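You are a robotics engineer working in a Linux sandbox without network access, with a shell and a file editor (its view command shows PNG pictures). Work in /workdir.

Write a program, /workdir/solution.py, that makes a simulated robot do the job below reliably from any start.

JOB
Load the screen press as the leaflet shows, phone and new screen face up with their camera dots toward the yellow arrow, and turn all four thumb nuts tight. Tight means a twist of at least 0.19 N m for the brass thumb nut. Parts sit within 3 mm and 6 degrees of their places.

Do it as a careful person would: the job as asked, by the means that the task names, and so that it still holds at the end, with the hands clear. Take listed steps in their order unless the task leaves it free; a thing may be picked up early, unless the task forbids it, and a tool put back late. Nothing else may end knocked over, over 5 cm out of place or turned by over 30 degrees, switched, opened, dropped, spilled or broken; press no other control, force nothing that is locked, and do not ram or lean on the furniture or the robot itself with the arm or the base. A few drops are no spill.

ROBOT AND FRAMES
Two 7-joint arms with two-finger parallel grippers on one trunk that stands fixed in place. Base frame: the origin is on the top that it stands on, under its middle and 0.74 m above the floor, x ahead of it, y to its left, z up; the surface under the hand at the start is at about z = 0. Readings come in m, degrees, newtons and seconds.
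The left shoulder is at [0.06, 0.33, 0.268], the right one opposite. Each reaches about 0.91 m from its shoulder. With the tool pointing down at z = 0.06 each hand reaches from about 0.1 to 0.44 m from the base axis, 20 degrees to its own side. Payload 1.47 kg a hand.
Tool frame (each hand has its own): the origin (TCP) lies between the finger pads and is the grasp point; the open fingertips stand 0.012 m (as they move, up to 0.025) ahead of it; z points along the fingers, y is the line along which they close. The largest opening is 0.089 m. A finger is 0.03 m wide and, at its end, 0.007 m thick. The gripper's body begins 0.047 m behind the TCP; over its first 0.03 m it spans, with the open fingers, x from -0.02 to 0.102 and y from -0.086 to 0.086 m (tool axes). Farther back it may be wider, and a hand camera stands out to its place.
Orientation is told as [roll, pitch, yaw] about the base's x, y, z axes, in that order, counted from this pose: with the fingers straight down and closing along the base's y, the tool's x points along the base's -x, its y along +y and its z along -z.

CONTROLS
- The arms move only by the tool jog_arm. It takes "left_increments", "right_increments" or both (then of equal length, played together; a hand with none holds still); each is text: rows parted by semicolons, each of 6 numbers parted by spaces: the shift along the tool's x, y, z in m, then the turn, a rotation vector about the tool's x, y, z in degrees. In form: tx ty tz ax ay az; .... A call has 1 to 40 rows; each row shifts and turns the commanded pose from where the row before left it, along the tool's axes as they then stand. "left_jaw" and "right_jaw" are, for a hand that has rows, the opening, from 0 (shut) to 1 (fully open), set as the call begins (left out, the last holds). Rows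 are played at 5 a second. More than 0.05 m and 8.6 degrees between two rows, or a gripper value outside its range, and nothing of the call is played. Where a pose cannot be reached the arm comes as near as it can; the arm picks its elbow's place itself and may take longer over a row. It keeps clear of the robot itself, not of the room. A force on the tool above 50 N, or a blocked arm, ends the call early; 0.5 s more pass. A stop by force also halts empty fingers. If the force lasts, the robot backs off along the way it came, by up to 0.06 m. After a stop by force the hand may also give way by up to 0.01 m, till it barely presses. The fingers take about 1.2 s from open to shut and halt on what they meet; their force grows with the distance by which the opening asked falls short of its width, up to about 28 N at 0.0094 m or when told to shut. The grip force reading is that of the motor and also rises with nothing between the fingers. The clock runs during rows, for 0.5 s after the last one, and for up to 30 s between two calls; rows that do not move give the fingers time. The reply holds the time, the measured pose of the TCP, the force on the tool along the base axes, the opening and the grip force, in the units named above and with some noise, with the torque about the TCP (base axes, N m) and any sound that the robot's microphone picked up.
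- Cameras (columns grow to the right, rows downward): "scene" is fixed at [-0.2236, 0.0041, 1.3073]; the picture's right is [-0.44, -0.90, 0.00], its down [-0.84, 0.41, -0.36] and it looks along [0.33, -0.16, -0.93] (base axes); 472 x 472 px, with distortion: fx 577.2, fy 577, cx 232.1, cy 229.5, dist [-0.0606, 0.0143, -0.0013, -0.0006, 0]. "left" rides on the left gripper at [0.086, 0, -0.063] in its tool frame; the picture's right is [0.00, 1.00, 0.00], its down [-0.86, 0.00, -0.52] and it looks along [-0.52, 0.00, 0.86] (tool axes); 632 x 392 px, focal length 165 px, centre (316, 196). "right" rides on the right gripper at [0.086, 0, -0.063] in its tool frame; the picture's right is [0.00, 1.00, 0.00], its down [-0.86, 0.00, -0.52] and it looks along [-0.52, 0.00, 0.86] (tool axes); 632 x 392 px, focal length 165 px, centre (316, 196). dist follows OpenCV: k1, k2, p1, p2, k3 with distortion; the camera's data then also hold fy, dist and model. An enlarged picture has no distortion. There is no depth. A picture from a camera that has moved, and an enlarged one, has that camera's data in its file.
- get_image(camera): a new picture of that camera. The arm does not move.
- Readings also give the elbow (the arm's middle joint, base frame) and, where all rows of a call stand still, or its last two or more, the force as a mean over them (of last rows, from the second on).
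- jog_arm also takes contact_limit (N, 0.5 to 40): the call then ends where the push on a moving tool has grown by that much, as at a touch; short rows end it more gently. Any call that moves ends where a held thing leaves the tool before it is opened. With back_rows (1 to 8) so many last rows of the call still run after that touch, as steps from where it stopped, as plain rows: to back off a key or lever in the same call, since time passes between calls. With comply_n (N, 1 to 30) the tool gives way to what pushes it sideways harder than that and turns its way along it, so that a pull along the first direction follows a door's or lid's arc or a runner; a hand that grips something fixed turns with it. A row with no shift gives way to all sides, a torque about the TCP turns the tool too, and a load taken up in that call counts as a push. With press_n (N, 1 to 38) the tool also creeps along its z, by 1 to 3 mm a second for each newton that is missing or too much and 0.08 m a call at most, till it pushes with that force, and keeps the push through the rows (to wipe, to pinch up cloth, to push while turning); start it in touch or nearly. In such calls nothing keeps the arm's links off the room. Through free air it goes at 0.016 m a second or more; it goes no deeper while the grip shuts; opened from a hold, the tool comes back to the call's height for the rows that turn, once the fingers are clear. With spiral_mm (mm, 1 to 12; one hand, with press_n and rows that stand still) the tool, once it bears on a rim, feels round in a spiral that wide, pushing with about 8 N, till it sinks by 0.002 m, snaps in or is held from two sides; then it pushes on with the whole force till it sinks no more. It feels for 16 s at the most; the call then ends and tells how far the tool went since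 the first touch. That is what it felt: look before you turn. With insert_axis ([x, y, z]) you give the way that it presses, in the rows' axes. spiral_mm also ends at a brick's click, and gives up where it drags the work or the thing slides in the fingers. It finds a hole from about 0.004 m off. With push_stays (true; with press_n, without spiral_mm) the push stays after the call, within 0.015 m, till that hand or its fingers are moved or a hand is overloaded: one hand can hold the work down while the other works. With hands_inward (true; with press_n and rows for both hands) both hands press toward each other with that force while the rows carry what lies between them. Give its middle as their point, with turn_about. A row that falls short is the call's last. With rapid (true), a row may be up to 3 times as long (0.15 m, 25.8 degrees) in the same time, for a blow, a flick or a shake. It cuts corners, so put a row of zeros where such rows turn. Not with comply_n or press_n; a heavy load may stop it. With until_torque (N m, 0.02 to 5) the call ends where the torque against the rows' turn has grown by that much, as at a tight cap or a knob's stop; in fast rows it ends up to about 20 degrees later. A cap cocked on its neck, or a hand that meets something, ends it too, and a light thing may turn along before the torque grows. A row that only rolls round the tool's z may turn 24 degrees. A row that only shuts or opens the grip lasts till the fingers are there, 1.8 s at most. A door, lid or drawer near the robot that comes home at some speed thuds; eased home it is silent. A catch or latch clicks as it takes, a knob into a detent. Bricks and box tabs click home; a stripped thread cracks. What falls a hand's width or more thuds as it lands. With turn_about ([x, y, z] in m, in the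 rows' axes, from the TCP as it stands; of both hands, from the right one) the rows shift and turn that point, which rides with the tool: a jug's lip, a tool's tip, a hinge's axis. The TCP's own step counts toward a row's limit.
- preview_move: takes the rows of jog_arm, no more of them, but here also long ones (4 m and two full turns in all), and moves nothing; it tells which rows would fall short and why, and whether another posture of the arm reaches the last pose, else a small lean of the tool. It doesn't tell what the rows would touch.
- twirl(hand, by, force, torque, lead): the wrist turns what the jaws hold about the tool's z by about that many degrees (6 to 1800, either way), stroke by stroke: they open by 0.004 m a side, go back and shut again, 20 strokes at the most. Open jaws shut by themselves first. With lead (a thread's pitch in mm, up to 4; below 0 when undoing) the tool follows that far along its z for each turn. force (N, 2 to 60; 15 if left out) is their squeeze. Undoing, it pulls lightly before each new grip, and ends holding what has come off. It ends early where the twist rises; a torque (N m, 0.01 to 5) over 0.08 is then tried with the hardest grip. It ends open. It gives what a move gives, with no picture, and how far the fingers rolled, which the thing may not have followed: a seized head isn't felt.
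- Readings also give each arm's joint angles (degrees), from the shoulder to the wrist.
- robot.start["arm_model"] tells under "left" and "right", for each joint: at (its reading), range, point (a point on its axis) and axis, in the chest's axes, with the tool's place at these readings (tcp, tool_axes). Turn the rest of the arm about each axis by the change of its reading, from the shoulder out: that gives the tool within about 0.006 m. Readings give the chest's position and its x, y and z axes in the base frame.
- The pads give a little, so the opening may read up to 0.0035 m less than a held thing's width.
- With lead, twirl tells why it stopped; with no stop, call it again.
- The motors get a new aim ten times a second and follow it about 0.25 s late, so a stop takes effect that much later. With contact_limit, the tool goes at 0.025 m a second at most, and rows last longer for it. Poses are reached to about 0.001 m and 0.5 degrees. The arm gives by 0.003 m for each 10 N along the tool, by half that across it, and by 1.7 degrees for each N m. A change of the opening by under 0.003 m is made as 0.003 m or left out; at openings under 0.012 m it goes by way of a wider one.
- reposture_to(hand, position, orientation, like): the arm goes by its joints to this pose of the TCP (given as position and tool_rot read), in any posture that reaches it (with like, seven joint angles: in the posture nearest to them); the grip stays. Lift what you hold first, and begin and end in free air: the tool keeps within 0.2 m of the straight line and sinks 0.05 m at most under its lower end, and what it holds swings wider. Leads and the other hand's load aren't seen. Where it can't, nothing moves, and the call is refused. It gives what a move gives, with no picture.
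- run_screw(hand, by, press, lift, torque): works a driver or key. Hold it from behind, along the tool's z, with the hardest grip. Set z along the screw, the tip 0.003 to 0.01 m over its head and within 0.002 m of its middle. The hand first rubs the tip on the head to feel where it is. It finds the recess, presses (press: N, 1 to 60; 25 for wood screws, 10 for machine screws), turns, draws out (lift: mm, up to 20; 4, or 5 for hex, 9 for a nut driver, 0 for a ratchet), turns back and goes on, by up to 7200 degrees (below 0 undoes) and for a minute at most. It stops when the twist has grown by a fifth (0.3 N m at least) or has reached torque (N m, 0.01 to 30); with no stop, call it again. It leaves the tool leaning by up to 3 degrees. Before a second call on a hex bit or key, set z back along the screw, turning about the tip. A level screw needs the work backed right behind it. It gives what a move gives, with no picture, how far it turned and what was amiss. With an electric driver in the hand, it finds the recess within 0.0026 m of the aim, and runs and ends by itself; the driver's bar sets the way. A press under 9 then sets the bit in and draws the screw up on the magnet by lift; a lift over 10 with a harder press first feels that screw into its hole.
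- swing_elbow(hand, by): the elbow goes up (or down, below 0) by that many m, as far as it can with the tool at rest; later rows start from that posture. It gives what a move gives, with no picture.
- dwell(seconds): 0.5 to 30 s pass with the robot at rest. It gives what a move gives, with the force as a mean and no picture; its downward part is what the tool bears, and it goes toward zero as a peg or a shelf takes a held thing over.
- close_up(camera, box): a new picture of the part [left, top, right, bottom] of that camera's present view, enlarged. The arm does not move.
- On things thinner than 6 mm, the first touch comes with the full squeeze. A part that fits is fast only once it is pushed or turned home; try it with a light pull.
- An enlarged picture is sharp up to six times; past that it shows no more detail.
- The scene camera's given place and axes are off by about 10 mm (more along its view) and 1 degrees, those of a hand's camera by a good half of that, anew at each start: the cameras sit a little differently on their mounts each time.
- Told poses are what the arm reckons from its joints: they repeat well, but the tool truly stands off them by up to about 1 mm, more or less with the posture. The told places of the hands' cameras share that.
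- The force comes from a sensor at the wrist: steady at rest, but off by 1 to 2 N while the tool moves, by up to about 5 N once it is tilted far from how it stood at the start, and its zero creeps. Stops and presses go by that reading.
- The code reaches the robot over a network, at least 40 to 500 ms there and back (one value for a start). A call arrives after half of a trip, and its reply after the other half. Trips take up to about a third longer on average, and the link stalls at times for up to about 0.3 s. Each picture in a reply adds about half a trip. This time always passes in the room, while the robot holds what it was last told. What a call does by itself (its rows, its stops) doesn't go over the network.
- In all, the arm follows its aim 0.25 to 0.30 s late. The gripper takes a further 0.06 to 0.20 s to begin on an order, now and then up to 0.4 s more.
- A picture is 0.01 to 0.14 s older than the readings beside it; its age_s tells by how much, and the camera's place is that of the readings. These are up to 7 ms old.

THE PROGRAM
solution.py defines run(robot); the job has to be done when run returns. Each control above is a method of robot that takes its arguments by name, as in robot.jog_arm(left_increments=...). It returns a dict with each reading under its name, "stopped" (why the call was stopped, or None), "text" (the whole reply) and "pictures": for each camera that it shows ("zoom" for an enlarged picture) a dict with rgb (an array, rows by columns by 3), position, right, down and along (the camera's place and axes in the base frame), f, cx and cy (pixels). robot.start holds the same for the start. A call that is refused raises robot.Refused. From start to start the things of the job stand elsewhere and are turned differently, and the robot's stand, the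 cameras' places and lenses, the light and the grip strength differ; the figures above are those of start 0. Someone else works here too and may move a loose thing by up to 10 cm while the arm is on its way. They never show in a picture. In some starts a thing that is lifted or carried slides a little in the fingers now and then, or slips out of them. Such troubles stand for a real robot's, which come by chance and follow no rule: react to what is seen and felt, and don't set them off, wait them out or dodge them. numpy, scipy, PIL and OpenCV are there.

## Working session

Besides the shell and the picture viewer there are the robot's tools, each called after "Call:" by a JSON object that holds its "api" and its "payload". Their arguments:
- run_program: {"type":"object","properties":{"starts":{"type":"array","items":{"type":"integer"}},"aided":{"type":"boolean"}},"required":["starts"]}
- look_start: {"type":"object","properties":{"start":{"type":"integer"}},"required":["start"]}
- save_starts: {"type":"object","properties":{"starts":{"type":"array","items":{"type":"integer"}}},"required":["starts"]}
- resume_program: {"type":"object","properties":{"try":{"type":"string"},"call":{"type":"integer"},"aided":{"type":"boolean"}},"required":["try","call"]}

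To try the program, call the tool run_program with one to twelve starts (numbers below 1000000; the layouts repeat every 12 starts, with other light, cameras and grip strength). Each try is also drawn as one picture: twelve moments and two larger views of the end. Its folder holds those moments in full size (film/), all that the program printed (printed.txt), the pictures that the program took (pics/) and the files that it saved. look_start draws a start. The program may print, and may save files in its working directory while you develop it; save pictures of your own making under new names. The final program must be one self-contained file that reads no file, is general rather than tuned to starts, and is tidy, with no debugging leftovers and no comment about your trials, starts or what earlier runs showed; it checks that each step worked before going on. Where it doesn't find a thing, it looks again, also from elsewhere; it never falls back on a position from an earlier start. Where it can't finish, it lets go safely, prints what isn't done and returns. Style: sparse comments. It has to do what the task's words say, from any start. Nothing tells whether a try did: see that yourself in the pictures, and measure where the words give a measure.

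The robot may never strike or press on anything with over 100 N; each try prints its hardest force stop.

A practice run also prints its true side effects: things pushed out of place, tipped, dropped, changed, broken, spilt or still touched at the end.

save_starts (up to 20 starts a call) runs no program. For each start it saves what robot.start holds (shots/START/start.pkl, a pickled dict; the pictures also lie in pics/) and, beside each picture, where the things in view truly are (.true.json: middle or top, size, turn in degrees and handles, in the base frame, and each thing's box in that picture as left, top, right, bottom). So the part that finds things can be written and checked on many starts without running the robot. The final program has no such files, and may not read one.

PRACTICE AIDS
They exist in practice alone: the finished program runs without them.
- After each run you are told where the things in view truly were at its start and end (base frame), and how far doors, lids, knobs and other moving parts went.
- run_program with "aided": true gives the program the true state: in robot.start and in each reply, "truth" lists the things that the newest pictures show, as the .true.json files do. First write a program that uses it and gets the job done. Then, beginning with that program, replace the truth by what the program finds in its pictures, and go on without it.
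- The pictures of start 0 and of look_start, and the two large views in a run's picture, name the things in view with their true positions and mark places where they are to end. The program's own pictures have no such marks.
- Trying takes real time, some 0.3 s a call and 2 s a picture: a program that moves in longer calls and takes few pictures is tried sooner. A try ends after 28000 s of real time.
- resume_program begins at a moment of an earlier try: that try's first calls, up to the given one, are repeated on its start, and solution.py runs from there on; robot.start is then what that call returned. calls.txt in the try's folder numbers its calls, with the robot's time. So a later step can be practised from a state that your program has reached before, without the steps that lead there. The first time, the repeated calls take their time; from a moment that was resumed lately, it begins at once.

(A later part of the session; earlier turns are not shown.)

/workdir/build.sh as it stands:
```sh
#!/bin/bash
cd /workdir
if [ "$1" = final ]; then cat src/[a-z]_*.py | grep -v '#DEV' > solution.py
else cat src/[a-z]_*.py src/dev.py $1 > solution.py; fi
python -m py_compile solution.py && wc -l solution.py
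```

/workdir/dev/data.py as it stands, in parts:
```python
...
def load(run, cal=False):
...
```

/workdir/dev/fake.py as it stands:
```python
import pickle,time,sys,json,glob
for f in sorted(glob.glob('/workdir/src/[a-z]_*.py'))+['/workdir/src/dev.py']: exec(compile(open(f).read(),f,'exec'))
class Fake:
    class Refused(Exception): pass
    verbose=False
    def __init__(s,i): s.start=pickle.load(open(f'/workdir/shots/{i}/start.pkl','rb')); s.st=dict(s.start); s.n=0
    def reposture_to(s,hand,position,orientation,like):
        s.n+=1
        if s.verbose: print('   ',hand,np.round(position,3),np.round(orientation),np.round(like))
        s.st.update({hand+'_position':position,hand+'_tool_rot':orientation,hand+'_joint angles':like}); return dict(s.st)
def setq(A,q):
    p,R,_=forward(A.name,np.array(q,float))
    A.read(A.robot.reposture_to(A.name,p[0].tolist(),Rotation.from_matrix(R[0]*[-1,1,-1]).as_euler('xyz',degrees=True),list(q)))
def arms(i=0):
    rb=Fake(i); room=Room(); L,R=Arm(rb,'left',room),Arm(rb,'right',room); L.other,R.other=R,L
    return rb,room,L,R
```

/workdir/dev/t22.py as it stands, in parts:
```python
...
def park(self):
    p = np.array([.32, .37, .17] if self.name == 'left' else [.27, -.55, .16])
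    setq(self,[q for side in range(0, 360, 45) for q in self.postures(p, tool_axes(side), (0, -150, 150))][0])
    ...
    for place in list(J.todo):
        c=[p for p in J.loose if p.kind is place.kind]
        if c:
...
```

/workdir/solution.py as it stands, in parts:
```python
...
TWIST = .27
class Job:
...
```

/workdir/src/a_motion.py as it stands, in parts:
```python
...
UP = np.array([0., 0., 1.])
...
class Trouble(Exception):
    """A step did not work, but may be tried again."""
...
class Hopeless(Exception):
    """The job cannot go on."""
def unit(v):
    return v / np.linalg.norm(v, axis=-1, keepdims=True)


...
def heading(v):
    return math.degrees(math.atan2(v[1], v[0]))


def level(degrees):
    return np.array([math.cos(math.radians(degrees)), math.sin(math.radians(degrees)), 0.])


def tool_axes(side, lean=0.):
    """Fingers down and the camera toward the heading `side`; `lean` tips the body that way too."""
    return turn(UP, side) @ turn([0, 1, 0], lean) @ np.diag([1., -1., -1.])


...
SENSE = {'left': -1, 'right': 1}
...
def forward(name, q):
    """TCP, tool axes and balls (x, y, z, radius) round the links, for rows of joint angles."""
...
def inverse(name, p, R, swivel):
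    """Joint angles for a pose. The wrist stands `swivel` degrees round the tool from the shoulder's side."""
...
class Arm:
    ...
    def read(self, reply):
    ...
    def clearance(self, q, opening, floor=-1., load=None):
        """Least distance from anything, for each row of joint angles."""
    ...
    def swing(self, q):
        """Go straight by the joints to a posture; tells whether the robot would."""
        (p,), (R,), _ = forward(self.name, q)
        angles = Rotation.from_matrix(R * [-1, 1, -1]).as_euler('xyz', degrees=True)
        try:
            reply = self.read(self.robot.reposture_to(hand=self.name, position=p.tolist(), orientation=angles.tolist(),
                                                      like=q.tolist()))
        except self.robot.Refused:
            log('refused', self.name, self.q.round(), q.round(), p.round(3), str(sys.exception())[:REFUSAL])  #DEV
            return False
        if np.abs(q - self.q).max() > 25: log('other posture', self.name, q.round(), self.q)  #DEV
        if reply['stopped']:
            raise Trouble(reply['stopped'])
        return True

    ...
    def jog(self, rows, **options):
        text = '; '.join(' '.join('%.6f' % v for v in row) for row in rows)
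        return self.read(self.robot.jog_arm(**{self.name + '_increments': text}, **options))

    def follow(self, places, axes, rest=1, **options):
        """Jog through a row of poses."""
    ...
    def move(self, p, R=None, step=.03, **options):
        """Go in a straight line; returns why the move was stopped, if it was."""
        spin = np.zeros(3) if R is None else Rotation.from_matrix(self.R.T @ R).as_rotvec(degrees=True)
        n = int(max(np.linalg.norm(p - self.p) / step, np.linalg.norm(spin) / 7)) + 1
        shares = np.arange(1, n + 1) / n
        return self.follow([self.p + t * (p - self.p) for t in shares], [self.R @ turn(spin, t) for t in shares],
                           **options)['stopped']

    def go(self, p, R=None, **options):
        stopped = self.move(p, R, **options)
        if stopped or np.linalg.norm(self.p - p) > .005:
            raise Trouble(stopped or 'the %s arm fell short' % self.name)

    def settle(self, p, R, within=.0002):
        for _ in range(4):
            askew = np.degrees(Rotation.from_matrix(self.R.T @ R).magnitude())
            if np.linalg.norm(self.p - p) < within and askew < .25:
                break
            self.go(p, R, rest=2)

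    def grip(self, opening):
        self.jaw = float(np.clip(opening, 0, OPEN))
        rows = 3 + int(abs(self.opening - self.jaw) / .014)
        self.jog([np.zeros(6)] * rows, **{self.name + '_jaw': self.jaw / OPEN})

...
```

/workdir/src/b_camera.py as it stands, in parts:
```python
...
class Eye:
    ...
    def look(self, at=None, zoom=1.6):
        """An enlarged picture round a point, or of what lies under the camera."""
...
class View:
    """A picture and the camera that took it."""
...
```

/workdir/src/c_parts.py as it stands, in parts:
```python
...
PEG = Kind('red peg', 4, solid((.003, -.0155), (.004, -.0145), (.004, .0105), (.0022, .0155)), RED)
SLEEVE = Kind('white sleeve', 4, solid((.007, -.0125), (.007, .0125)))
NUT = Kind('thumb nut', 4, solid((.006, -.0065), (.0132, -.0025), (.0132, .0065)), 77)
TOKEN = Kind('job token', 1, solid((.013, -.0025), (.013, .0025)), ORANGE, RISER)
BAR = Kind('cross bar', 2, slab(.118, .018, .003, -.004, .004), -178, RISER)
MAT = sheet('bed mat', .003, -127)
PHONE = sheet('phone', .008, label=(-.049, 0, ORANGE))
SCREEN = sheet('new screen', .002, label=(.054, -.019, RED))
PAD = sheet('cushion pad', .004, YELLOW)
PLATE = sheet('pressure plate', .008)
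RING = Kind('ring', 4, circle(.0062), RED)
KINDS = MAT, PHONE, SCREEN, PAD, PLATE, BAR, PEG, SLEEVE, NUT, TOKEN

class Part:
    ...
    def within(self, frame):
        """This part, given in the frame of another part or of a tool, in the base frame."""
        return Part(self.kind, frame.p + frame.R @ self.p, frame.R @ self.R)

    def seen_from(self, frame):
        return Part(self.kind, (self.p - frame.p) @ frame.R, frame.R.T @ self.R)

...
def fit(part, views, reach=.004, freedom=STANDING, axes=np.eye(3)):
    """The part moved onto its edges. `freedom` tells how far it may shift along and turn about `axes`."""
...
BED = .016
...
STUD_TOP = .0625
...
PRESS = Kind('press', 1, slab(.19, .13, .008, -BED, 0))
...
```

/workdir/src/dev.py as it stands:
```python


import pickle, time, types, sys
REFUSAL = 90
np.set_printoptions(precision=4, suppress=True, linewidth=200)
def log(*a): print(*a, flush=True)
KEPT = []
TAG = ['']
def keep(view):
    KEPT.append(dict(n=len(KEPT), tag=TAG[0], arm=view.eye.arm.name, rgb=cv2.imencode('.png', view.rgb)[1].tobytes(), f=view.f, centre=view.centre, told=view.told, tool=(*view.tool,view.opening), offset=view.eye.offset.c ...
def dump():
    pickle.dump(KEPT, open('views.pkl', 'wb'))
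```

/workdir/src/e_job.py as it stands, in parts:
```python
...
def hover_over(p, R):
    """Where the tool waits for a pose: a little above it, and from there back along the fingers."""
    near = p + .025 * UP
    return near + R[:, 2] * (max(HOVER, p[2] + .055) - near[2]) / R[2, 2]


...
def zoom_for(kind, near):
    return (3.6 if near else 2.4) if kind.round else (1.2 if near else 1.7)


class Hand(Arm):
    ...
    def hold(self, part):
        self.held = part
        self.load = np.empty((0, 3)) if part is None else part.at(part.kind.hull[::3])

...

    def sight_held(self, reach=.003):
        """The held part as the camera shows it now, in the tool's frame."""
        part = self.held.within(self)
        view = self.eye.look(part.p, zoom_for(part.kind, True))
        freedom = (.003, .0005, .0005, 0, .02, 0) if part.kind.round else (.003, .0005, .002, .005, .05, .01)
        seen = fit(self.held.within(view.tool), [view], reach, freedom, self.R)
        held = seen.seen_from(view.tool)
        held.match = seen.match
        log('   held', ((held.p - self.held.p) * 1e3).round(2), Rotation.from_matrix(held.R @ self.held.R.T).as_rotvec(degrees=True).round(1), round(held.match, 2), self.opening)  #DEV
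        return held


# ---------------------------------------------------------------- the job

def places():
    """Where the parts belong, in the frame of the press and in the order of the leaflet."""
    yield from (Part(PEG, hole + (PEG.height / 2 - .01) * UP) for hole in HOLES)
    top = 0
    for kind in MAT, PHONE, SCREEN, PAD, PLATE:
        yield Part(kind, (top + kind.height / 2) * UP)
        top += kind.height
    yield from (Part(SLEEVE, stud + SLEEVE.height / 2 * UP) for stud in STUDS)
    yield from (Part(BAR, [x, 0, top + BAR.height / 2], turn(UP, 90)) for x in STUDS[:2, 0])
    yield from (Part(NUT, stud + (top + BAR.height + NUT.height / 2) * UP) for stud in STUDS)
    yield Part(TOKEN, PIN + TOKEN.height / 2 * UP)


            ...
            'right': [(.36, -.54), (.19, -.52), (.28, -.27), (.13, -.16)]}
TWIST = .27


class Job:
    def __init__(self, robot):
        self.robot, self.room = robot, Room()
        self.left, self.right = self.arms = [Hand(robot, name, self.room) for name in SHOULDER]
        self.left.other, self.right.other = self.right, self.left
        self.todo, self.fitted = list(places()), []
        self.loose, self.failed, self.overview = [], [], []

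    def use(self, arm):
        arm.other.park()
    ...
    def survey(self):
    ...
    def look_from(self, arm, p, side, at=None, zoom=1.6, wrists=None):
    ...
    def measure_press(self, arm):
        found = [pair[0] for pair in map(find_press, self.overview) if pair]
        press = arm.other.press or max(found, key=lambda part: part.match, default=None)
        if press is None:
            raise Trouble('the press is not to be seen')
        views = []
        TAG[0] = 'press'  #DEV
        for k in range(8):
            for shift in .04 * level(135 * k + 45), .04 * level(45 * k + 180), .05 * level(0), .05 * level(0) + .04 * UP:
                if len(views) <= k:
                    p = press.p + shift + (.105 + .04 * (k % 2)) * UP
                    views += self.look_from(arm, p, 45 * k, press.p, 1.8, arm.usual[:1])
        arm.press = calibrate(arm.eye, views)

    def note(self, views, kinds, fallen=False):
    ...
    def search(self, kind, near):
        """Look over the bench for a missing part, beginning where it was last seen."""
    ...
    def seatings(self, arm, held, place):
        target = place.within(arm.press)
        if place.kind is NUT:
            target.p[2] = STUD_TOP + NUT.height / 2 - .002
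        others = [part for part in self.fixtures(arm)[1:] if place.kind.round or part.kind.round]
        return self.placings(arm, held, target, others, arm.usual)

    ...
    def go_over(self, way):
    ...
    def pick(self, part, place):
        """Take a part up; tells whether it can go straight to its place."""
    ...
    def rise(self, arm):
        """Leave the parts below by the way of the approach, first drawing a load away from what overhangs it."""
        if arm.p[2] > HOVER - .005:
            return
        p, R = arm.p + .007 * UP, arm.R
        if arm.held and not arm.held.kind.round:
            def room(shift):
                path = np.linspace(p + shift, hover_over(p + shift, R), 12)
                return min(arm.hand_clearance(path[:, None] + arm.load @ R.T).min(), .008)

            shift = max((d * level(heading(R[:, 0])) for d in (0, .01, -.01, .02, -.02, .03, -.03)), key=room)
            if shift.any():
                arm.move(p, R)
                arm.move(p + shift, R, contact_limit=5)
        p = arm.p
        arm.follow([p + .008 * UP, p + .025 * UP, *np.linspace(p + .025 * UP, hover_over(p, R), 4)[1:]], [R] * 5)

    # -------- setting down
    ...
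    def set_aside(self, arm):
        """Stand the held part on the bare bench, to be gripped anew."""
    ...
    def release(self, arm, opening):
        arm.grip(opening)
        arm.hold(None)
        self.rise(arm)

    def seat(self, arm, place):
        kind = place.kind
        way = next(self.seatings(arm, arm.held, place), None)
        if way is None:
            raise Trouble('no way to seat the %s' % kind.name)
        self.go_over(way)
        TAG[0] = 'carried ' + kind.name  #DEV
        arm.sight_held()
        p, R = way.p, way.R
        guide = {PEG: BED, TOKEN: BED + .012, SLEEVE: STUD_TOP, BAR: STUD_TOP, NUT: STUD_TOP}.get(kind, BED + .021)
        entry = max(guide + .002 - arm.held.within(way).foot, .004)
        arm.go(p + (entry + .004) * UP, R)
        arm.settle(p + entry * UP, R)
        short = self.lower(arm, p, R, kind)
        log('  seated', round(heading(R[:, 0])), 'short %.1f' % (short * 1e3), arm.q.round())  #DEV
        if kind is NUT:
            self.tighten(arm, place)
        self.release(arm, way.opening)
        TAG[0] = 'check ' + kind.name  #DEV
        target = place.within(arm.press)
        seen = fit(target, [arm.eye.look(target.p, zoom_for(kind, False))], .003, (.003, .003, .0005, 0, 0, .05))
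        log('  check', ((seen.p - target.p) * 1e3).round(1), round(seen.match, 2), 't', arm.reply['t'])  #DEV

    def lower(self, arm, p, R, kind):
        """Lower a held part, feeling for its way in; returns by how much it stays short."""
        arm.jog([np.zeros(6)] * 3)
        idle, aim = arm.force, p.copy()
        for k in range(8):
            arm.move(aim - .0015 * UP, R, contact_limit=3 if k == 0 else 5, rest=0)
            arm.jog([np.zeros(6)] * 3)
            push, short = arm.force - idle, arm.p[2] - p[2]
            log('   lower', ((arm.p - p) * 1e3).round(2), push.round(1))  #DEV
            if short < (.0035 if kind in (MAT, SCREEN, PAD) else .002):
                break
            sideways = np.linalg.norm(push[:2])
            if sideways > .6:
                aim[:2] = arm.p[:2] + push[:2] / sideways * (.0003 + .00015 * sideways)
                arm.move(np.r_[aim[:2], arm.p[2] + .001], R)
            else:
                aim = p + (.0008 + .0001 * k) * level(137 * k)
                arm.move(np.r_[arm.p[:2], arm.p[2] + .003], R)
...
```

```bash
cd /workdir && cat > dev/ed.py <<'E'
A,B,C,D,J=['/workdir/src/'+x+'.py' for x in 'a_motion b_camera c_parts d_find e_job'.split()]
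def sub(f,a,b,n=1):
    s=open(f).read(); assert s.count(a)>=1,(f,a); open(f,'w').write(s.replace(a,b) if n==0 else s.replace(a,b,n))
def between(f,a,b,new):
    s=open(f).read(); i=s.index(a); j=s.index(b,i) if b else len(s); open(f,'w').write(s[:i]+new+s[j:])
E
python - <<'E'
exec(open('/workdir/dev/ed.py').read())
between(J,"        for k in range(8):\n            for shift in .04","        arm.press = calibrate","""        for k in range(8):
            aside = .04 * level(135 * k + 45)
            for shift in aside, -aside, .05 * level(-60 * SENSE[arm.name]):
                if len(views) <= k:
                    p = press.p + shift + (.105 + .04 * (k % 2)) * UP
                    views += self.look_from(arm, p, 45 * k, press.p, 1.8, arm.usual[:1])
""")
sub(J,"target.p[2] = STUD_TOP + NUT.height / 2 - .002","target.p[2] += THREAD")
sub(J,"TWIST = .27\n","TWIST, THREAD = .27, .006\n")
between(J,"    def seat(self, arm, place):",None,'''    def seat(self, arm, place):
        kind = place.kind
        guide = {PEG: BED, TOKEN: BED + .012, SLEEVE: STUD_TOP, BAR: STUD_TOP, NUT: STUD_TOP}.get(kind, BED + .021)
        for attempt in range(5):
            way = next(self.seatings(arm, arm.held, place), None)
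            if way is None:
                raise Trouble('no way to seat the %s' % kind.name)
            self.go_over(way)
            TAG[0] = 'carried ' + kind.name  #DEV
            if arm.has_slid():
                continue
            p, R = way.p + .001 * bool(attempt) * level(120 * attempt), way.R
            entry = max(guide + .003 - arm.held.within(way).foot, .004)
            arm.go(p + (entry + .004) * UP, R)
            arm.settle(p + entry * UP, R, .0004)
            if self.lower(arm, p, R, kind):
                break
            self.rise(arm)
        else:
            raise Trouble('the %s does not go in' % kind.name)
        log('  seated', round(heading(R[:, 0])), arm.q.round())  #DEV
        if kind is NUT:
            arm.hold(None)
            self.tighten(arm)
        self.release(arm, way.opening)
        TAG[0] = 'check ' + kind.name  #DEV
        target = place.within(arm.press)
        seen = fit(target, [arm.eye.look(target.p, zoom_for(kind, False))], .003, (.003, .003, .0005, 0, 0, .05))
        log('  check', ((seen.p - target.p) * 1e3).round(1), round(seen.match, 2), 't', arm.reply['t'])  #DEV

    def lower(self, arm, p, R, kind):
        """Lower a held part, feeling for its way in; tells whether it got home."""
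        arm.rest()
        idle, aim = arm.force, p.copy()
        for _ in range(4):
            arm.move(aim - .0015 * UP, R, contact_limit=3, rest=0)
            arm.rest()
            push = (arm.force - idle) * [1, 1, 0]
            log('   lower', ((arm.p - p) * 1e3).round(2), (arm.force - idle).round(1))  #DEV
            if kind not in SHEETS and arm.p[2] - p[2] > .0005:
                arm.jog([np.zeros(6)] * 2, press_n=8, spiral_mm=5, insert_axis=(-arm.R[2]).tolist())
                log('   spiral', ((arm.p - p) * 1e3).round(2), arm.force.round(1), str(arm.reply['stopped'])[30:90])  #DEV
                return arm.p[2] - p[2] < .0015
            if arm.p[2] - p[2] < (.0035 if kind.height < .005 else .002):
                return True
            if np.linalg.norm(push) < .6:
                return False
            aim[:2] = arm.p[:2] + .0008 * unit(push)[:2]
            arm.move(np.r_[aim[:2], arm.p[2] + .001], R)
        return False

    def tighten(self, arm):
        for _ in range(10):
            reply = arm.read(self.robot.twirl(hand=arm.name, by=1080, force=15, torque=TWIST, lead=1.))
            log('   twirl', arm.p, arm.q.round(), reply['text'].split('chest axes')[-1].split('\\n')[1:], arm.torque)  #DEV
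            if 'torque asked' in reply['text']:
                break
        arm.jaw = arm.opening

    def recover(self):
        """After a trouble, get both hands free and up."""
        for arm in self.arms:
            if arm.held and not arm.grips_still():
                log('LOST', arm.held.kind.name, arm.p)  #DEV
                TAG[0] = 'lost'  #DEV
                arm.eye.look(arm.p * [1, 1, 0])  #DEV
                self.last = arm.p
                arm.hold(None)
            self.rise(arm)
            if arm.held:
                self.set_aside(arm)

    def fit_next(self):
        place = self.todo[0]
        kind = place.kind
        for _ in range(10):
            try:
                self.recover()
                parts = [part for part in self.loose if part.kind is kind]
                if not parts:
                    self.search(kind, self.last)
                    continue
                part = min(parts, key=lambda part: part.p[1] + (part.match < .62) if kind.round else -part.match)
                self.last = part.p
                log(kind.name, part.p.round(3), round(part.match, 2), 'call', CALLS[0])  #DEV
                arm, direct = self.pick(part, place)
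                if direct:
                    self.seat(arm, place)
                    self.fitted.append(self.todo.pop(0))
                    return
            except Trouble as trouble:
                log('TROUBLE', trouble)  #DEV
        raise Hopeless('the %s does not go in' % kind.name)


def run(robot):
    robot = Counted(robot)  #DEV
    job = Job(robot)
    try:
        if not restore(job):  #DEV
            job.survey()
        while job.todo:
            snapshot(job)  #DEV
            job.fit_next()
        for arm in job.arms:
            arm.park()
    except (Trouble, Hopeless) as trouble:
        print('Not done:', trouble)
    finally:  #DEV
        dump()  #DEV
''')
sub(J,"        self.loose, self.failed, self.overview = [], [], []\n","        self.loose, self.failed, self.overview = [], [], []\n        self.last = np.array([.3, -.5, 0])\n")
between(J,"    def sight_held(self","# ---------------------------------------------------------------- the job",'''    def sight_held(self, reach=.003):
        """The held part as the camera shows it now, in the tool's frame."""
        part = self.held.within(self)
        view = self.eye.look(part.p, zoom_for(part.kind, True))
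        freedom = (.003, .0005, .0005, 0, .02, 0) if part.kind.round else (.003, .0005, .002, .005, .05, .01)
        seen = fit(self.held.within(view.tool), [view], reach, freedom, self.R)
        held = seen.seen_from(view.tool)
        held.match = seen.match
        log('   held', ((held.p - self.held.p) * 1e3).round(2), Rotation.from_matrix(held.R @ self.held.R.T).as_rotvec(degrees=True).round(1), round(held.match, 2), self.opening)  #DEV
        KEPT[-1]['held'] = (self.held.kind.name, self.held.p, self.held.R)  #DEV
        return held

    def grips_still(self):
        self.rest()
        return self.opening > self.held.kind.width - .0037

    def has_slid(self):
        if not self.grips_still():
            raise Trouble('the %s has slipped out' % self.held.kind.name)
        self.sight_held()
        return False


''')
sub(A,"    def grip(self, opening):","    def rest(self):\n        self.jog([np.zeros(6)] * 3)\n\n    def grip(self, opening):")
sub(C,"KINDS = MAT, PHONE, SCREEN, PAD, PLATE, BAR, PEG, SLEEVE, NUT, TOKEN","SHEETS = MAT, PHONE, SCREEN, PAD, PLATE\nKINDS = *SHEETS, BAR, PEG, SLEEVE, NUT, TOKEN")
sub(J,"for kind in MAT, PHONE, SCREEN, PAD, PLATE:","for kind in SHEETS:")
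sub(J,"            if reply['stopped']:\n                break" if 0 else "        arm.follow([p + .008 * UP, p + .025 * UP, *np.linspace(p + .025 * UP, hover_over(p, R), 4)[1:]], [R] * 5)\n",
"        reply = arm.follow([p + .008 * UP, p + .025 * UP, *np.linspace(p + .025 * UP, hover_over(p, R), 4)[1:]], [R] * 5)\n        if reply['stopped']:\n            raise Trouble(reply['stopped'])\n")
open('/workdir/src/dev.py','w').write('''

import pickle, time, types, sys, base64, zlib
REFUSAL = 60
np.set_printoptions(precision=4, suppress=True, linewidth=200)
def log(*a): print(*a, flush=True)
KEPT, SNAPS, TAG, CALLS, STATE = [], {}, [''], [0], None
def keep(view):
    if TAG[0] is not None: KEPT.append(dict(n=len(KEPT), call=CALLS[0], tag=TAG[0], arm=view.eye.arm.name, rgb=cv2.imencode('.png', view.rgb)[1].tobytes(), f=view.f, centre=view.centre, told=view.told, tool=(*view.tool, view.opening), offset=view.eye.offset.copy(), truth=getattr(view.eye, 'truth', None), q=view.eye.arm.q))
def dump():
    pickle.dump(KEPT, open('views.pkl', 'wb')); pickle.dump(SNAPS, open('snaps.pkl', 'wb'))
class Counted:
    def __init__(s, robot):
        s.robot, s.Refused, s.start = robot, robot.Refused, robot.start
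        if STATE: s.start = dict(pickle.loads(zlib.decompress(base64.b85decode(STATE)))['start'], **{k: v for k, v in robot.start.items() if k != 'pictures'})
    def __getattr__(s, name):
        def call(**k):
            CALLS[0] += 1
            r = getattr(s.robot, name)(**k)
            if r.get('stopped') and 'as was asked' not in r['stopped'] and 'spiral_mm' not in k and name != 'twirl': log('STOP', CALLS[0], name, r['stopped'][:200])
            for l in r['text'].split('\\n'):
                if 'sound' in l or 'heard' in l or 'microphone' in l: log('SOUND', CALLS[0], l[:120])
            return r
        return call
def pack(p): return p and (p.kind.name, p.p, p.R, p.match)
def unpack(t):
    if t: p = Part({k.name: k for k in KINDS + (PRESS,)}[t[0]], t[1], t[2]); p.match = t[3]; return p
def snapshot(job):
    start = {'pictures': {}}
    for a in job.arms:
        pic = job.robot.start['pictures'][a.name]
        start.update({k: v for k, v in a.reply.items() if k.startswith(a.name)})
        start['pictures'][a.name] = dict(pic, rgb=np.zeros_like(pic['rgb'][:1, :1]))
    SNAPS[CALLS[0]] = dict(start=start, n=len(job.fitted), loose=[pack(p) for p in job.loose], leaflet=job.room.leaflet, last=job.last, call=CALLS[0],
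        arms=[dict(press=pack(a.press), jaw=a.jaw, eye={k: v for k, v in vars(a.eye).items() if k not in ('arm', 'truth')}) for a in job.arms])
def restore(job):
    if not STATE: return False
    s = pickle.loads(zlib.decompress(base64.b85decode(STATE)))
    job.fitted, job.todo = job.todo[:s['n']], job.todo[s['n']:]
    job.loose, job.room.leaflet, job.last, CALLS[0] = [unpack(p) for p in s['loose']], s['leaflet'], s['last'], s['call']
    for a, d in zip(job.arms, s['arms']): a.press, a.jaw = unpack(d['press']), d['jaw']; vars(a.eye).update(d['eye'])
    for k in s['views']:
        p, R = k['told']
        v = View(dict(rgb=cv2.imdecode(np.frombuffer(k['rgb'], np.uint8), 1), f=k['f'], cx=k['centre'][0] + .5, cy=k['centre'][1] + .5, position=p, right=R[:, 0], down=R[:, 1], along=R[:, 2]), getattr(job, k['arm']).eye)
        KEPT[-1]['tag'] = 'survey'; job.overview.append(v)
    return True
''')
open('/workdir/dev/state.py','w').write('''import pickle,sys,base64,zlib,cv2,numpy as np
d='/workdir/runs/'+sys.argv[1]; S=pickle.load(open(d+'/snaps.pkl','rb'))
if len(sys.argv)<3: print({c:s['n'] for c,s in S.items()}); sys.exit()
s=S[int(sys.argv[2])]
s['views']=[dict(k,truth=None,rgb=cv2.imencode('.jpg',cv2.imdecode(np.frombuffer(k['rgb'],np.uint8),1))[1].tobytes()) for k in pickle.load(open(d+'/views.pkl','rb')) if k['tag']=='survey']
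open('/tmp/state.py','w').write('STATE = %r\\n'%base64.b85encode(zlib.compress(pickle.dumps(s))))
''')
E
./build.sh && python dev/t22.py 12 13 14 15 16 17 18 19 20 21 22 23
```

```text
1417 solution.py
12 25.7s [('red peg', [0.144, 0.192, 0.016], 'left', False, 18, -23), ('red peg', [0.35, 0.111, 0.016], 'left', True, 5, 25), ('red peg', [0.068, -0.218, 0.016], 'right', False, 18, -148), ('white sleeve', [0.41, 0.131, 0.012], 'right', True, 0, 0), ('cross bar', [0.311, -0.332, 0.017], 'right', True, 0, 0)]
13 14.3s [('red peg', [0.287, 0.178, 0.016], 'right', True, 5, 0), ('red peg', [0.367, -0.127, 0.016], 'right', True, 5, -150), ('cross bar', [0.298, -0.343, 0.017], 'right', True, 0, 0), ('job token', [0.146, 0.139, 0.016], 'left', True, 0, -146)]
14 46.1s [('red peg', [0.158, 0.171, 0.016], 'right', True, 9, 0), ('red peg', [0.437, 0.121, 0.016], 'left', True, 5, 0), ('red peg', [0.097, -0.047, 0.016], 'right', True, -9, -135), ('white sleeve', [0.197, 0.182, 0.012], 'right', True, 5, 0), ('white sleeve', [0.143, 0.258, 0.012], 'left', False, -42, -8), ('cross bar', [0.31, -0.321, 0.017], 'right', True, 0, 0), ('thumb nut', [-0.013, -0.218, 0.006], 'right', True, 0, 165), ('thumb nut', [0.323, -0.437, 0.012], 'right', True, 0, 0), ('job token', [0.082, 0.068, 0.016], 'left', True, 5, 0)]
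15 9.9s [('red peg', [0.401, -0.257, 0.016], 'right', True, -5, -150), ('white sleeve', [0.436, 0.146, 0.012], 'right', True, 0, 0), ('cross bar', [0.296, -0.334, 0.017], 'right', True, 0, 0)]
16 10.9s [('red peg', [0.453, 0.07, 0.016], 'right', True, -5, -150), ('red peg', [0.193, 0.211, 0.016], 'left', True, 0, -165), ('white sleeve', [0.001, -0.093, 0.012], 'right', True, 0, 0), ('white sleeve', [0.23, 0.201, 0.012], 'left', True, 0, -120), ('cross bar', [0.32, -0.329, 0.017], 'right', True, 0, 0), ('job token', [0.14, 0.151, 0.016], 'left', True, 0, -142)]
17 11.9s [('red peg', [0.369, -0.142, 0.016], 'right', True, 5, -150), ('cross bar', [0.311, -0.332, 0.017], 'right', True, 0, 0), ('thumb nut', [0.079, -0.216, 0.006], 'right', False, 9, -146)]
18 13.6s [('red peg', [0.422, -0.04, 0.016], 'left', True, 5, 0), ('bed mat', [0.13, -0.029, 0.014], 'left', True, 5, 25), ('new screen', [0.188, -0.299, 0.014], 'right', True, 5, -150), ('white sleeve', [0.134, 0.153, 0.012], 'left', True, 0, -142), ('cross bar', [0.312, -0.363, 0.017], 'right', True, 0, 0)]
19 30.5s [('red peg', [0.285, 0.121, 0.016], 'right', True, 0, 0), ('red peg', [0.207, 0.215, 0.016], 'left', True, 9, -25), ('red peg', [0.085, -0.226, 0.016], 'right', False, 18, -149), ('red peg', [0.071, 0.11, 0.016], 'left', True, 0, -142), ('white sleeve', [0.084, -0.024, 0.012], 'left', False, -42, 17)]
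20 15.0s [('red peg', [0.393, -0.227, 0.016], 'right', True, -5, -150), ('white sleeve', [0.219, 0.257, 0.012], 'left', False, 9, -25), ('cross bar', [0.31, -0.324, 0.017], 'right', True, 0, 0)]
21 12.0s [('red peg', [0.284, 0.137, 0.016], 'left', True, 5, 0), ('red peg', [0.174, 0.198, 0.016], 'left', True, 0, -156), ('cross bar', [0.305, -0.324, 0.017], 'right', True, 0, 0)]
22 46.6s [('red peg', [0.298, 0.224, 0.016], 'left', True, 5, 0), ('red peg', [0.102, -0.222, 0.016], 'right', True, 9, -142), ('white sleeve', [0.099, -0.069, 0.012], 'right', True, 0, 0), ('white sleeve', [0.041, 0.109, 0.012], 'left', True, 0, 135), ('no way to grip the white sleeve', [0.076, -0.023, 0.012]), ('cross bar', [0.303, -0.337, 0.017], 'right', True, 0, 0)]
23 14.7s [('red peg', [0.401, 0.182, 0.016], 'left', True, 5, 25), ('thumb nut', [0.034, -0.208, 0.006], 'right', False, 9, -149), ('job token', [0.124, 0.167, 0.016], 'left', True, 0, -135)]
```

```bash
cd /workdir && cat > dev/t27.py <<'E'
exec(open('dev/data.py').read())
LF=pickle.load(open('dev/leaf.pkl','rb'))
s=13
J=Job(Fake(s%12)); J.room.leaflet=LF[s]
J.right.park(); print(J.right.q.round(), forward('right',J.right.q)[2][0].round(2))
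a=J.left
for y in (-.17,-.19,-.21,-.23):
    p=np.array([.232,y,.125]); qs=inverse('left',p,tool_axes(0),0); print(y,[q.round() for q in qs],[a.clearance(q[None],.05) for q in qs])
E
python dev/t27.py
```

```text
[-46. -28.   0. 155.   0.  53. 134.] [[ 0.03 -0.36  0.27  0.06]
 [ 0.09 -0.3   0.27  0.06]
 [ 0.03 -0.3   0.36  0.06]
 [-0.01 -0.26  0.44  0.06]
 [-0.04 -0.29  0.55  0.06]
 [ 0.03 -0.23  0.55  0.06]
 [ 0.06 -0.33  0.58  0.05]
 [ 0.11 -0.38  0.52  0.05]
 [ 0.16 -0.44  0.47  0.05]
 [ 0.18 -0.53  0.41  0.05]
 [ 0.25 -0.46  0.41  0.05]
 [ 0.27 -0.55  0.41  0.04]
 [ 0.27 -0.55  0.36  0.04]
 [ 0.27 -0.55  0.31  0.04]]
-0.17 [array([ 71.,  18.,   0., 112.,   0.,  50.,  71.])] [array([0.0324])]
-0.19 [array([ 72.,  21.,   0., 107.,   0.,  52.,  72.])] [array([0.0223])]
-0.21 [array([ 72.,  24.,  -0., 102.,  -0.,  54.,  72.])] [array([0.0096])]
-0.23 [array([73., 28., -0., 97.,  0., 55., 73.])] [array([-0.0022])]
```

```bash
cd /workdir && sed -i 's/        c=\[p for p in J.loose if p.kind is place.kind\]/        c=sorted([p for p in J.loose if p.kind is place.kind],key=lambda p:p.p[1])/' dev/t22.py && ./build.sh
```

```text
1417 solution.py
```

Call:
{"api": "run_program", "payload": {"starts": [36,37,38,39,40,41,42,43,44,45,46,47], "aided": true}}

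```text
start 36: the program ran to its end; ended at 2401 s after 1114 calls; force stops 0; side effects: none; picture: runs/030_start36/film.png
truly, at the start (base frame, m): blue bed mat middle [0.158, -0.048, 0.015], turned -97.0 degrees; purple phone body middle [0.169, 0.041, 0.017], turned -97.0 degrees; new glass screen middle [0.204, -0.288, 0.014], turned -88.0 degrees; yellow cushion pad middle [0.207, -0.378, 0.015], turned -88.0 degrees; silver pressure plate middle [0.209, -0.468, 0.017], turned -88.0 degrees; red stop peg middle [0.144, 0.192, 0.016], turned 143.0 degrees; white spacer sleeve middle [0.41, 0.131, 0.012], turned -44.0 degrees; red stop peg middle [0.35, 0.111, 0.016], turned 143.0 degrees; white spacer sleeve middle [0.367, -0.12, 0.012], turned -63.0 degrees; red stop peg middle [0.41, 0.028, 0.016], turned -141.0 degrees; white spacer sleeve middle [0.397, -0.194, 0.012], turned 171.0 degrees; white spacer sleeve middle [0.284, 0.131, 0.012], turned 174.0 degrees; green cross bar middle [0.311, -0.332, 0.017], turned -90.0 degrees; green cross bar middle [0.353, -0.332, 0.017], turned -90.0 degrees; orange job token middle [0.187, 0.144, 0.016], turned -82.0 degrees; brass thumb nut middle [0.171, -0.568, 0.007], turned -131.0 degrees
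truly, at the end (base frame, m): blue bed mat middle [0.231, -0.171, 0.018], turned -90.0 degrees; purple phone body middle [0.232, -0.172, 0.023], turned -89.0 degrees; new glass screen middle [0.23, -0.172, 0.028], turned -89.0 degrees; yellow cushion pad middle [0.23, -0.171, 0.031], turned -90.0 degrees; silver pressure plate middle [0.23, -0.171, 0.037], turned -89.0 degrees; red stop peg middle [0.299, -0.154, 0.022], turned -18.0 degrees; white spacer sleeve middle [0.277, -0.123, 0.028], turned -165.0 degrees; red stop peg middle [0.258, -0.138, 0.022], turned 81.0 degrees; white spacer sleeve middle [0.277, -0.221, 0.028], turned 69.0 degrees; red stop peg middle [0.206, -0.205, 0.022], turned -60.0 degrees; white spacer sleeve middle [0.186, -0.221, 0.028], turned 142.0 degrees; red stop peg middle [0.165, -0.19, 0.022], turned 153.0 degrees; white spacer sleeve middle [0.187, -0.123, 0.028], turned 116.0 degrees; green cross bar middle [0.187, -0.172, 0.045], turned 90.0 degrees; green cross bar middle [0.277, -0.172, 0.045], turned -90.0 degrees; orange job token middle [0.152, -0.13, 0.019], turned 6.0 degrees

  seen right [ 0.4839 -0.3349  0.006 ] [ 0.2  0.3 -0.5] 0.83 2
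  near -105 9 False [-0.4 -0.4  0.5] 0.88 [-0.1 -0.   0.2] 0.83 [-46.  45.  57. 108. 141. -48. -47.]
   held [ 1.5   1.22 -0.38] [-0.   0.1 -0. ] 0.89 0.0269
   held [0.81 1.14 0.08] [ 0.  -1.2  0. ] 0.92 0.0269
refused right [-20.  21.  72. 119. 156. -57. -50.] [-43. -33.  73. 144.  29.  54. -90.] [ 0.378 -0.165  0.125] it found no way there; nothing moved
refused right [-20.  21.  72. 119. 156. -57. -50.] [-32.  -6.  73. 132.  93.  -2. -70.] [ 0.526 -0.041  0.252] it found no way there; nothing moved
refused right [-26.   8.  72. 125. 125. -29. -61.] [-32.  -6.  73. 132.  93.  -2. -70.] [ 0.526 -0.041  0.252] it found no way there; nothing moved
refused right [-30.  -5.  71. 131.  94.  -3. -72.] [-43. -33.  73. 144.  29.  54. -90.] [ 0.378 -0.165  0.125] it found no way there; nothing moved
  aside [ 0.38 -0.18  0.  ] [ 0.4  0.2 -0.5]
thumb nut [ 0.38  -0.18   0.006] 1.0 call 1035
  seen right [ 0.3796 -0.1785  0.006 ] [-0.4  1.5 -0.5] 0.88 2
  near 180 0 True [0.2 0.1 0.4] 0.91 [-0.   0.1  0.5] 0.86 [-17.  33.  56. 123. 140. -44.  65.]
   held [ 0.78  1.3  -0.43] [ 0.  -1.8  0. ] 0.91 0.0263
   held [0.26 1.23 0.13] [ 0.  -1.2  0. ] 0.88 0.0263
   held [ 0.54  1.28 -0.13] [ 0.  -1.3  0. ] 0.93 0.0263
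   lower [ 0.25 -0.17  7.51] [ 0.1 -0.5  0.2]
   spiral [ 0.35 -0.97 -5.39] [0.2 0.1 7. ]  it sank and bears again, or is held from two sides; the com
  seated 170 [-15.  22.  71. 134. 147. -43.  94.]
   twirl [ 0.2768 -0.1229  0.0812] [ 16.  12.  32. 132. 171. -39. 148.] ['fingers rolled: 980.0', 'strokes: 6'] [-0.18  0.03 -0.02]
   twirl [ 0.277  -0.1226  0.0789] [ 22.  11.  23. 132. 174. -38. 154.] ['fingers rolled: 910.0', 'strokes: 6'] [-0.22  0.   -0.02]
   twirl [ 0.2769 -0.1231  0.0781] [ 16.  12.  30. 132. 172. -38. 111.] ['fingers rolled: 323.0', 'strokes: 4', 'stopped: the twist at the wrist rose to the torque asked for'] [-0.22  0.06 -0.02]
  check [-0.3 -0.2  0. ] 0.37 t 2349.8
job token [0.186 0.143 0.016] 0.81 call 1074
  seen left [0.1861 0.1434 0.0156] [-0.3  0.   0.1] 0.51 2
  near 75 0 True [-0.1  0.6  0.1] 0.79 [-0.1 -0.1 -0.1] 0.61 [ 29. -33.  38. 176.  34.  37. 109.]
   held [ 0.42 -0.19  0.  ] [ 0.  -1.2 -0. ] 0.8 0.0241
   held [-0.14 -0.14  0.17] [-0.   0.2  0. ] 0.79 0.0241
   held [ 0.67 -0.13 -0.09] [-0.  -0.8  0. ] 0.71 0.0241
   lower [-0.27  0.15 -0.49] [-0.1 -0.1  0.5]
  seated 163 [  76.   18.    3.  129.   -2.   33. -116.]
  check [-0.2 -0.2  0.3] 0.9 t 2398.7

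start 37: the program ran to its end; ended at 2243 s after 1021 calls; force stops 0; side effects: none; picture: runs/030_start37/film.png
truly, at the start (base frame, m): blue bed mat middle [0.18, -0.038, 0.015], turned -77.0 degrees; purple phone body middle [0.16, 0.05, 0.017], turned -77.0 degrees; new glass screen middle [0.191, -0.292, 0.014], turned -89.0 degrees; yellow cushion pad middle [0.192, -0.382, 0.015], turned -89.0 degrees; silver pressure plate middle [0.193, -0.472, 0.017], turned -89.0 degrees; red stop peg middle [0.287, 0.178, 0.016], turned 96.0 degrees; white spacer sleeve middle [0.399, 0.088, 0.012], turned 40.0 degrees; red stop peg middle [0.367, -0.127, 0.016], turned -165.0 degrees; white spacer sleeve middle [0.231, 0.165, 0.012], turned 122.0 degrees; red stop peg middle [0.304, 0.118, 0.016], turned 75.0 degrees; white spacer sleeve middle [0.334, 0.153, 0.012], turned -42.0 degrees; red stop peg middle [0.409, -0.086, 0.016], turned 143.0 degrees; white spacer sleeve middle [0.387, -0.187, 0.012], turned -34.0 degrees; green cross bar middle [0.298, -0.343, 0.017], turned -91.0 degrees; green cross bar middle [0.34, -0.343, 0.017], turned -91.0 degrees; orange job token middle [0.146, 0.139, 0.016], turned -92.0 degrees
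truly, at the end (base frame, m): blue bed mat middle [0.233, -0.173, 0.018], turned -90.0 degrees; purple phone body middle [0.233, -0.172, 0.023], turned -89.0 degrees; new glass screen middle [0.232, -0.173, 0.028], turned -90.0 degrees; yellow cushion pad middle [0.233, -0.172, 0.031], turned -90.0 degrees; silver pressure plate middle [0.233, -0.172, 0.037], turned 91.0 degrees; red stop peg middle [0.299, -0.154, 0.022], turned 59.0 degrees; white spacer sleeve middle [0.278, -0.222, 0.028], turned 20.0 degrees; red stop peg middle [0.166, -0.191, 0.022], turned 153.0 degrees; white spacer sleeve middle [0.277, -0.123, 0.028], turned -149.0 degrees; red stop peg middle [0.258, -0.139, 0.022], turned -28.0 degrees; white spacer sleeve middle [0.187, -0.124, 0.028], turned 72.0 degrees; red stop peg middle [0.207, -0.207, 0.022], turned 121.0 degrees; white spacer sleeve middle [0.188, -0.222, 0.028], turned -35.0 degrees; green cross bar middle [0.188, -0.174, 0.045], turned 90.0 degrees; green cross bar middle [0.277, -0.173, 0.045], turned -89.0 degrees; orange job token middle [0.152, -0.131, 0.019], turned 102.0 degrees
59
   lower [-0.23 -0.78 -0.09] [-1.7 -0.5  1.1]
  seated -10 [-27.  18.  97. 146. 152. -40. -78.]
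   twirl [ 0.1862 -0.1242  0.082 ] [-27.  18.  96. 146. 152. -40. 102.] ['fingers rolled: 1080.0', 'strokes: 7'] [0.05 0.11 0.02]
   twirl [ 0.1861 -0.123   0.0794] [-32.   2.  92. 145. 176. -35. 154.] ['fingers rolled: 980.0', 'strokes: 6'] [0.03 0.08 0.03]
   twirl [ 0.1864 -0.1244  0.0793] [-25.  24.  98. 148. 142. -42.  96.] ['fingers rolled: 123.0', 'strokes: 3', 'stopped: the twist at the wrist rose to the torque asked for'] [0.04 0.08 0.02]
  check [ 0.2 -1.1  0.3] 0.51 t 1978.1
thumb nut [ 0.401 -0.367  0.007] 0.83 call 935
  seen right [ 0.401  -0.3666  0.0063] [ 0.3  0.2 -0.3] 0.87 2
  near 120 0 True [-0.5  0.3  0.8] 0.91 [-0.2  0.   0.3] 0.87 [-49.  30.  55. 126. 143. -42.  92.]
   held [ 0.5  -0.54 -0.51] [-0.  -0.8 -0. ] 0.89 0.0269
   held [-0.21 -0.53  0.13] [-0. -0. -0.] 0.89 0.0269
   held [-0.45 -0.61  0.31] [-0.  -0.4 -0. ] 0.91 0.0262
   lower [-0.27 -0.83  0.12] [-1.8 -1.2  1. ]
  seated -38 [-20.  26.  77. 134. 144. -45. -60.]
   twirl [ 0.2762 -0.1235  0.0818] [ 14.  10.  34. 133. 170. -38.  93.] ['fingers rolled: 1080.0', 'strokes: 7'] [0.06 0.01 0.01]
   twirl [ 0.2762 -0.1225  0.0794] [ 24.  10.  22. 132. 173. -38. 150.] ['fingers rolled: 960.0', 'strokes: 6'] [0.06 0.04 0.02]
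   twirl [ 0.2763 -0.123   0.0792] [ 12.  12.  36. 132. 168. -38.  78.] ['fingers rolled: 147.0', 'strokes: 3', 'stopped: the twist at the wrist rose to the torque asked for'] [0.08 0.05 0.01]
  check [-0.5 -0.4  0.4] 0.46 t 2179.3
job token [0.146 0.139 0.016] 0.77 call 976
  seen left [0.1463 0.1391 0.0155] [ 0.2  0.4 -0.6] 0.83 2
  near 150 0 True [-0.7  0.5  0.7] 0.89 [-0.  0. -0.] 0.81 [-24.  14.  99. 153. 154. -32.  68.]
   held [ 1.06  0.36 -0.36] [ 0.  -1.4 -0. ] 0.76 0.0241
   held [ 0.72  0.44 -0.07] [-0.  -0.5  0. ] 0.74 0.0241
refused left [-44.  33. 131. 146. 151. -61.  77.] [ 78.   8.   1. 126.   0.  46.  68.] [ 0.153 -0.13   0.125] it found no way there; nothing moved
refused left [-44.  33. 131. 146. 151. -61.  77.] [ 17.  21.  66. 136.  76.  -7.  72.] [ 0.194 -0.17   0.112] it found no way there; nothing moved
refused left [-14.  27.  98. 141. 114. -34.  74.] [ 17.  21.  66. 136.  76.  -7.  72.] [ 0.194 -0.17   0.112] it found no way there; nothing moved
   held [-0.35  0.15  0.53] [ 0.   0.4 -0. ] 0.78 0.0241
   lower [-0.38 -0.54  0.48] [ 0.1 -0.2  0.2]
  seated -11 [ 75.  18.   4. 128.  -2.  34.  70.]
  check [-0.7 -0.6  0.1] 0.69 t 2240.3

start 38: the program ran to its end; ended at 620 s after 412 calls; force stops 0; side effects: none; picture: runs/030_start38/film.png
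truly, at the start (base frame, m): blue bed mat middle [0.192, -0.042, 0.015], turned -90.0 degrees; purple phone body middle [0.192, 0.048, 0.017], turned -90.0 degrees; new glass screen middle [0.196, -0.318, 0.014], turned -91.0 degrees; yellow cushion pad middle [0.194, -0.408, 0.015], turned -91.0 degrees; silver pressure plate middle [0.192, -0.498, 0.017], turned -91.0 degrees; white spacer sleeve middle [0.197, 0.182, 0.012], turned -122.0 degrees; white spacer sleeve middle [0.143, 0.258, 0.012], turned -56.0 degrees; red stop peg middle [0.437, 0.121, 0.016], turned 4.0 degrees; white spacer sleeve middle [0.406, 0.068, 0.012], turned 43.0 degrees; white spacer sleeve middle [0.374, -0.219, 0.012], turned -68.0 degrees; green cross bar middle [0.309, -0.321, 0.017], turned -94.0 degrees; green cross bar middle [0.351, -0.324, 0.017], turned -94.0 degrees; orange job token middle [0.082, 0.068, 0.016], turned -107.0 degrees; brass thumb nut middle [0.437, -0.381, 0.007], turned 83.0 degrees; brass thumb nut middle [-0.013, -0.218, 0.007], turned -101.0 degrees; brass thumb nut middle [0.323, -0.437, 0.012], turned 121.0 degrees
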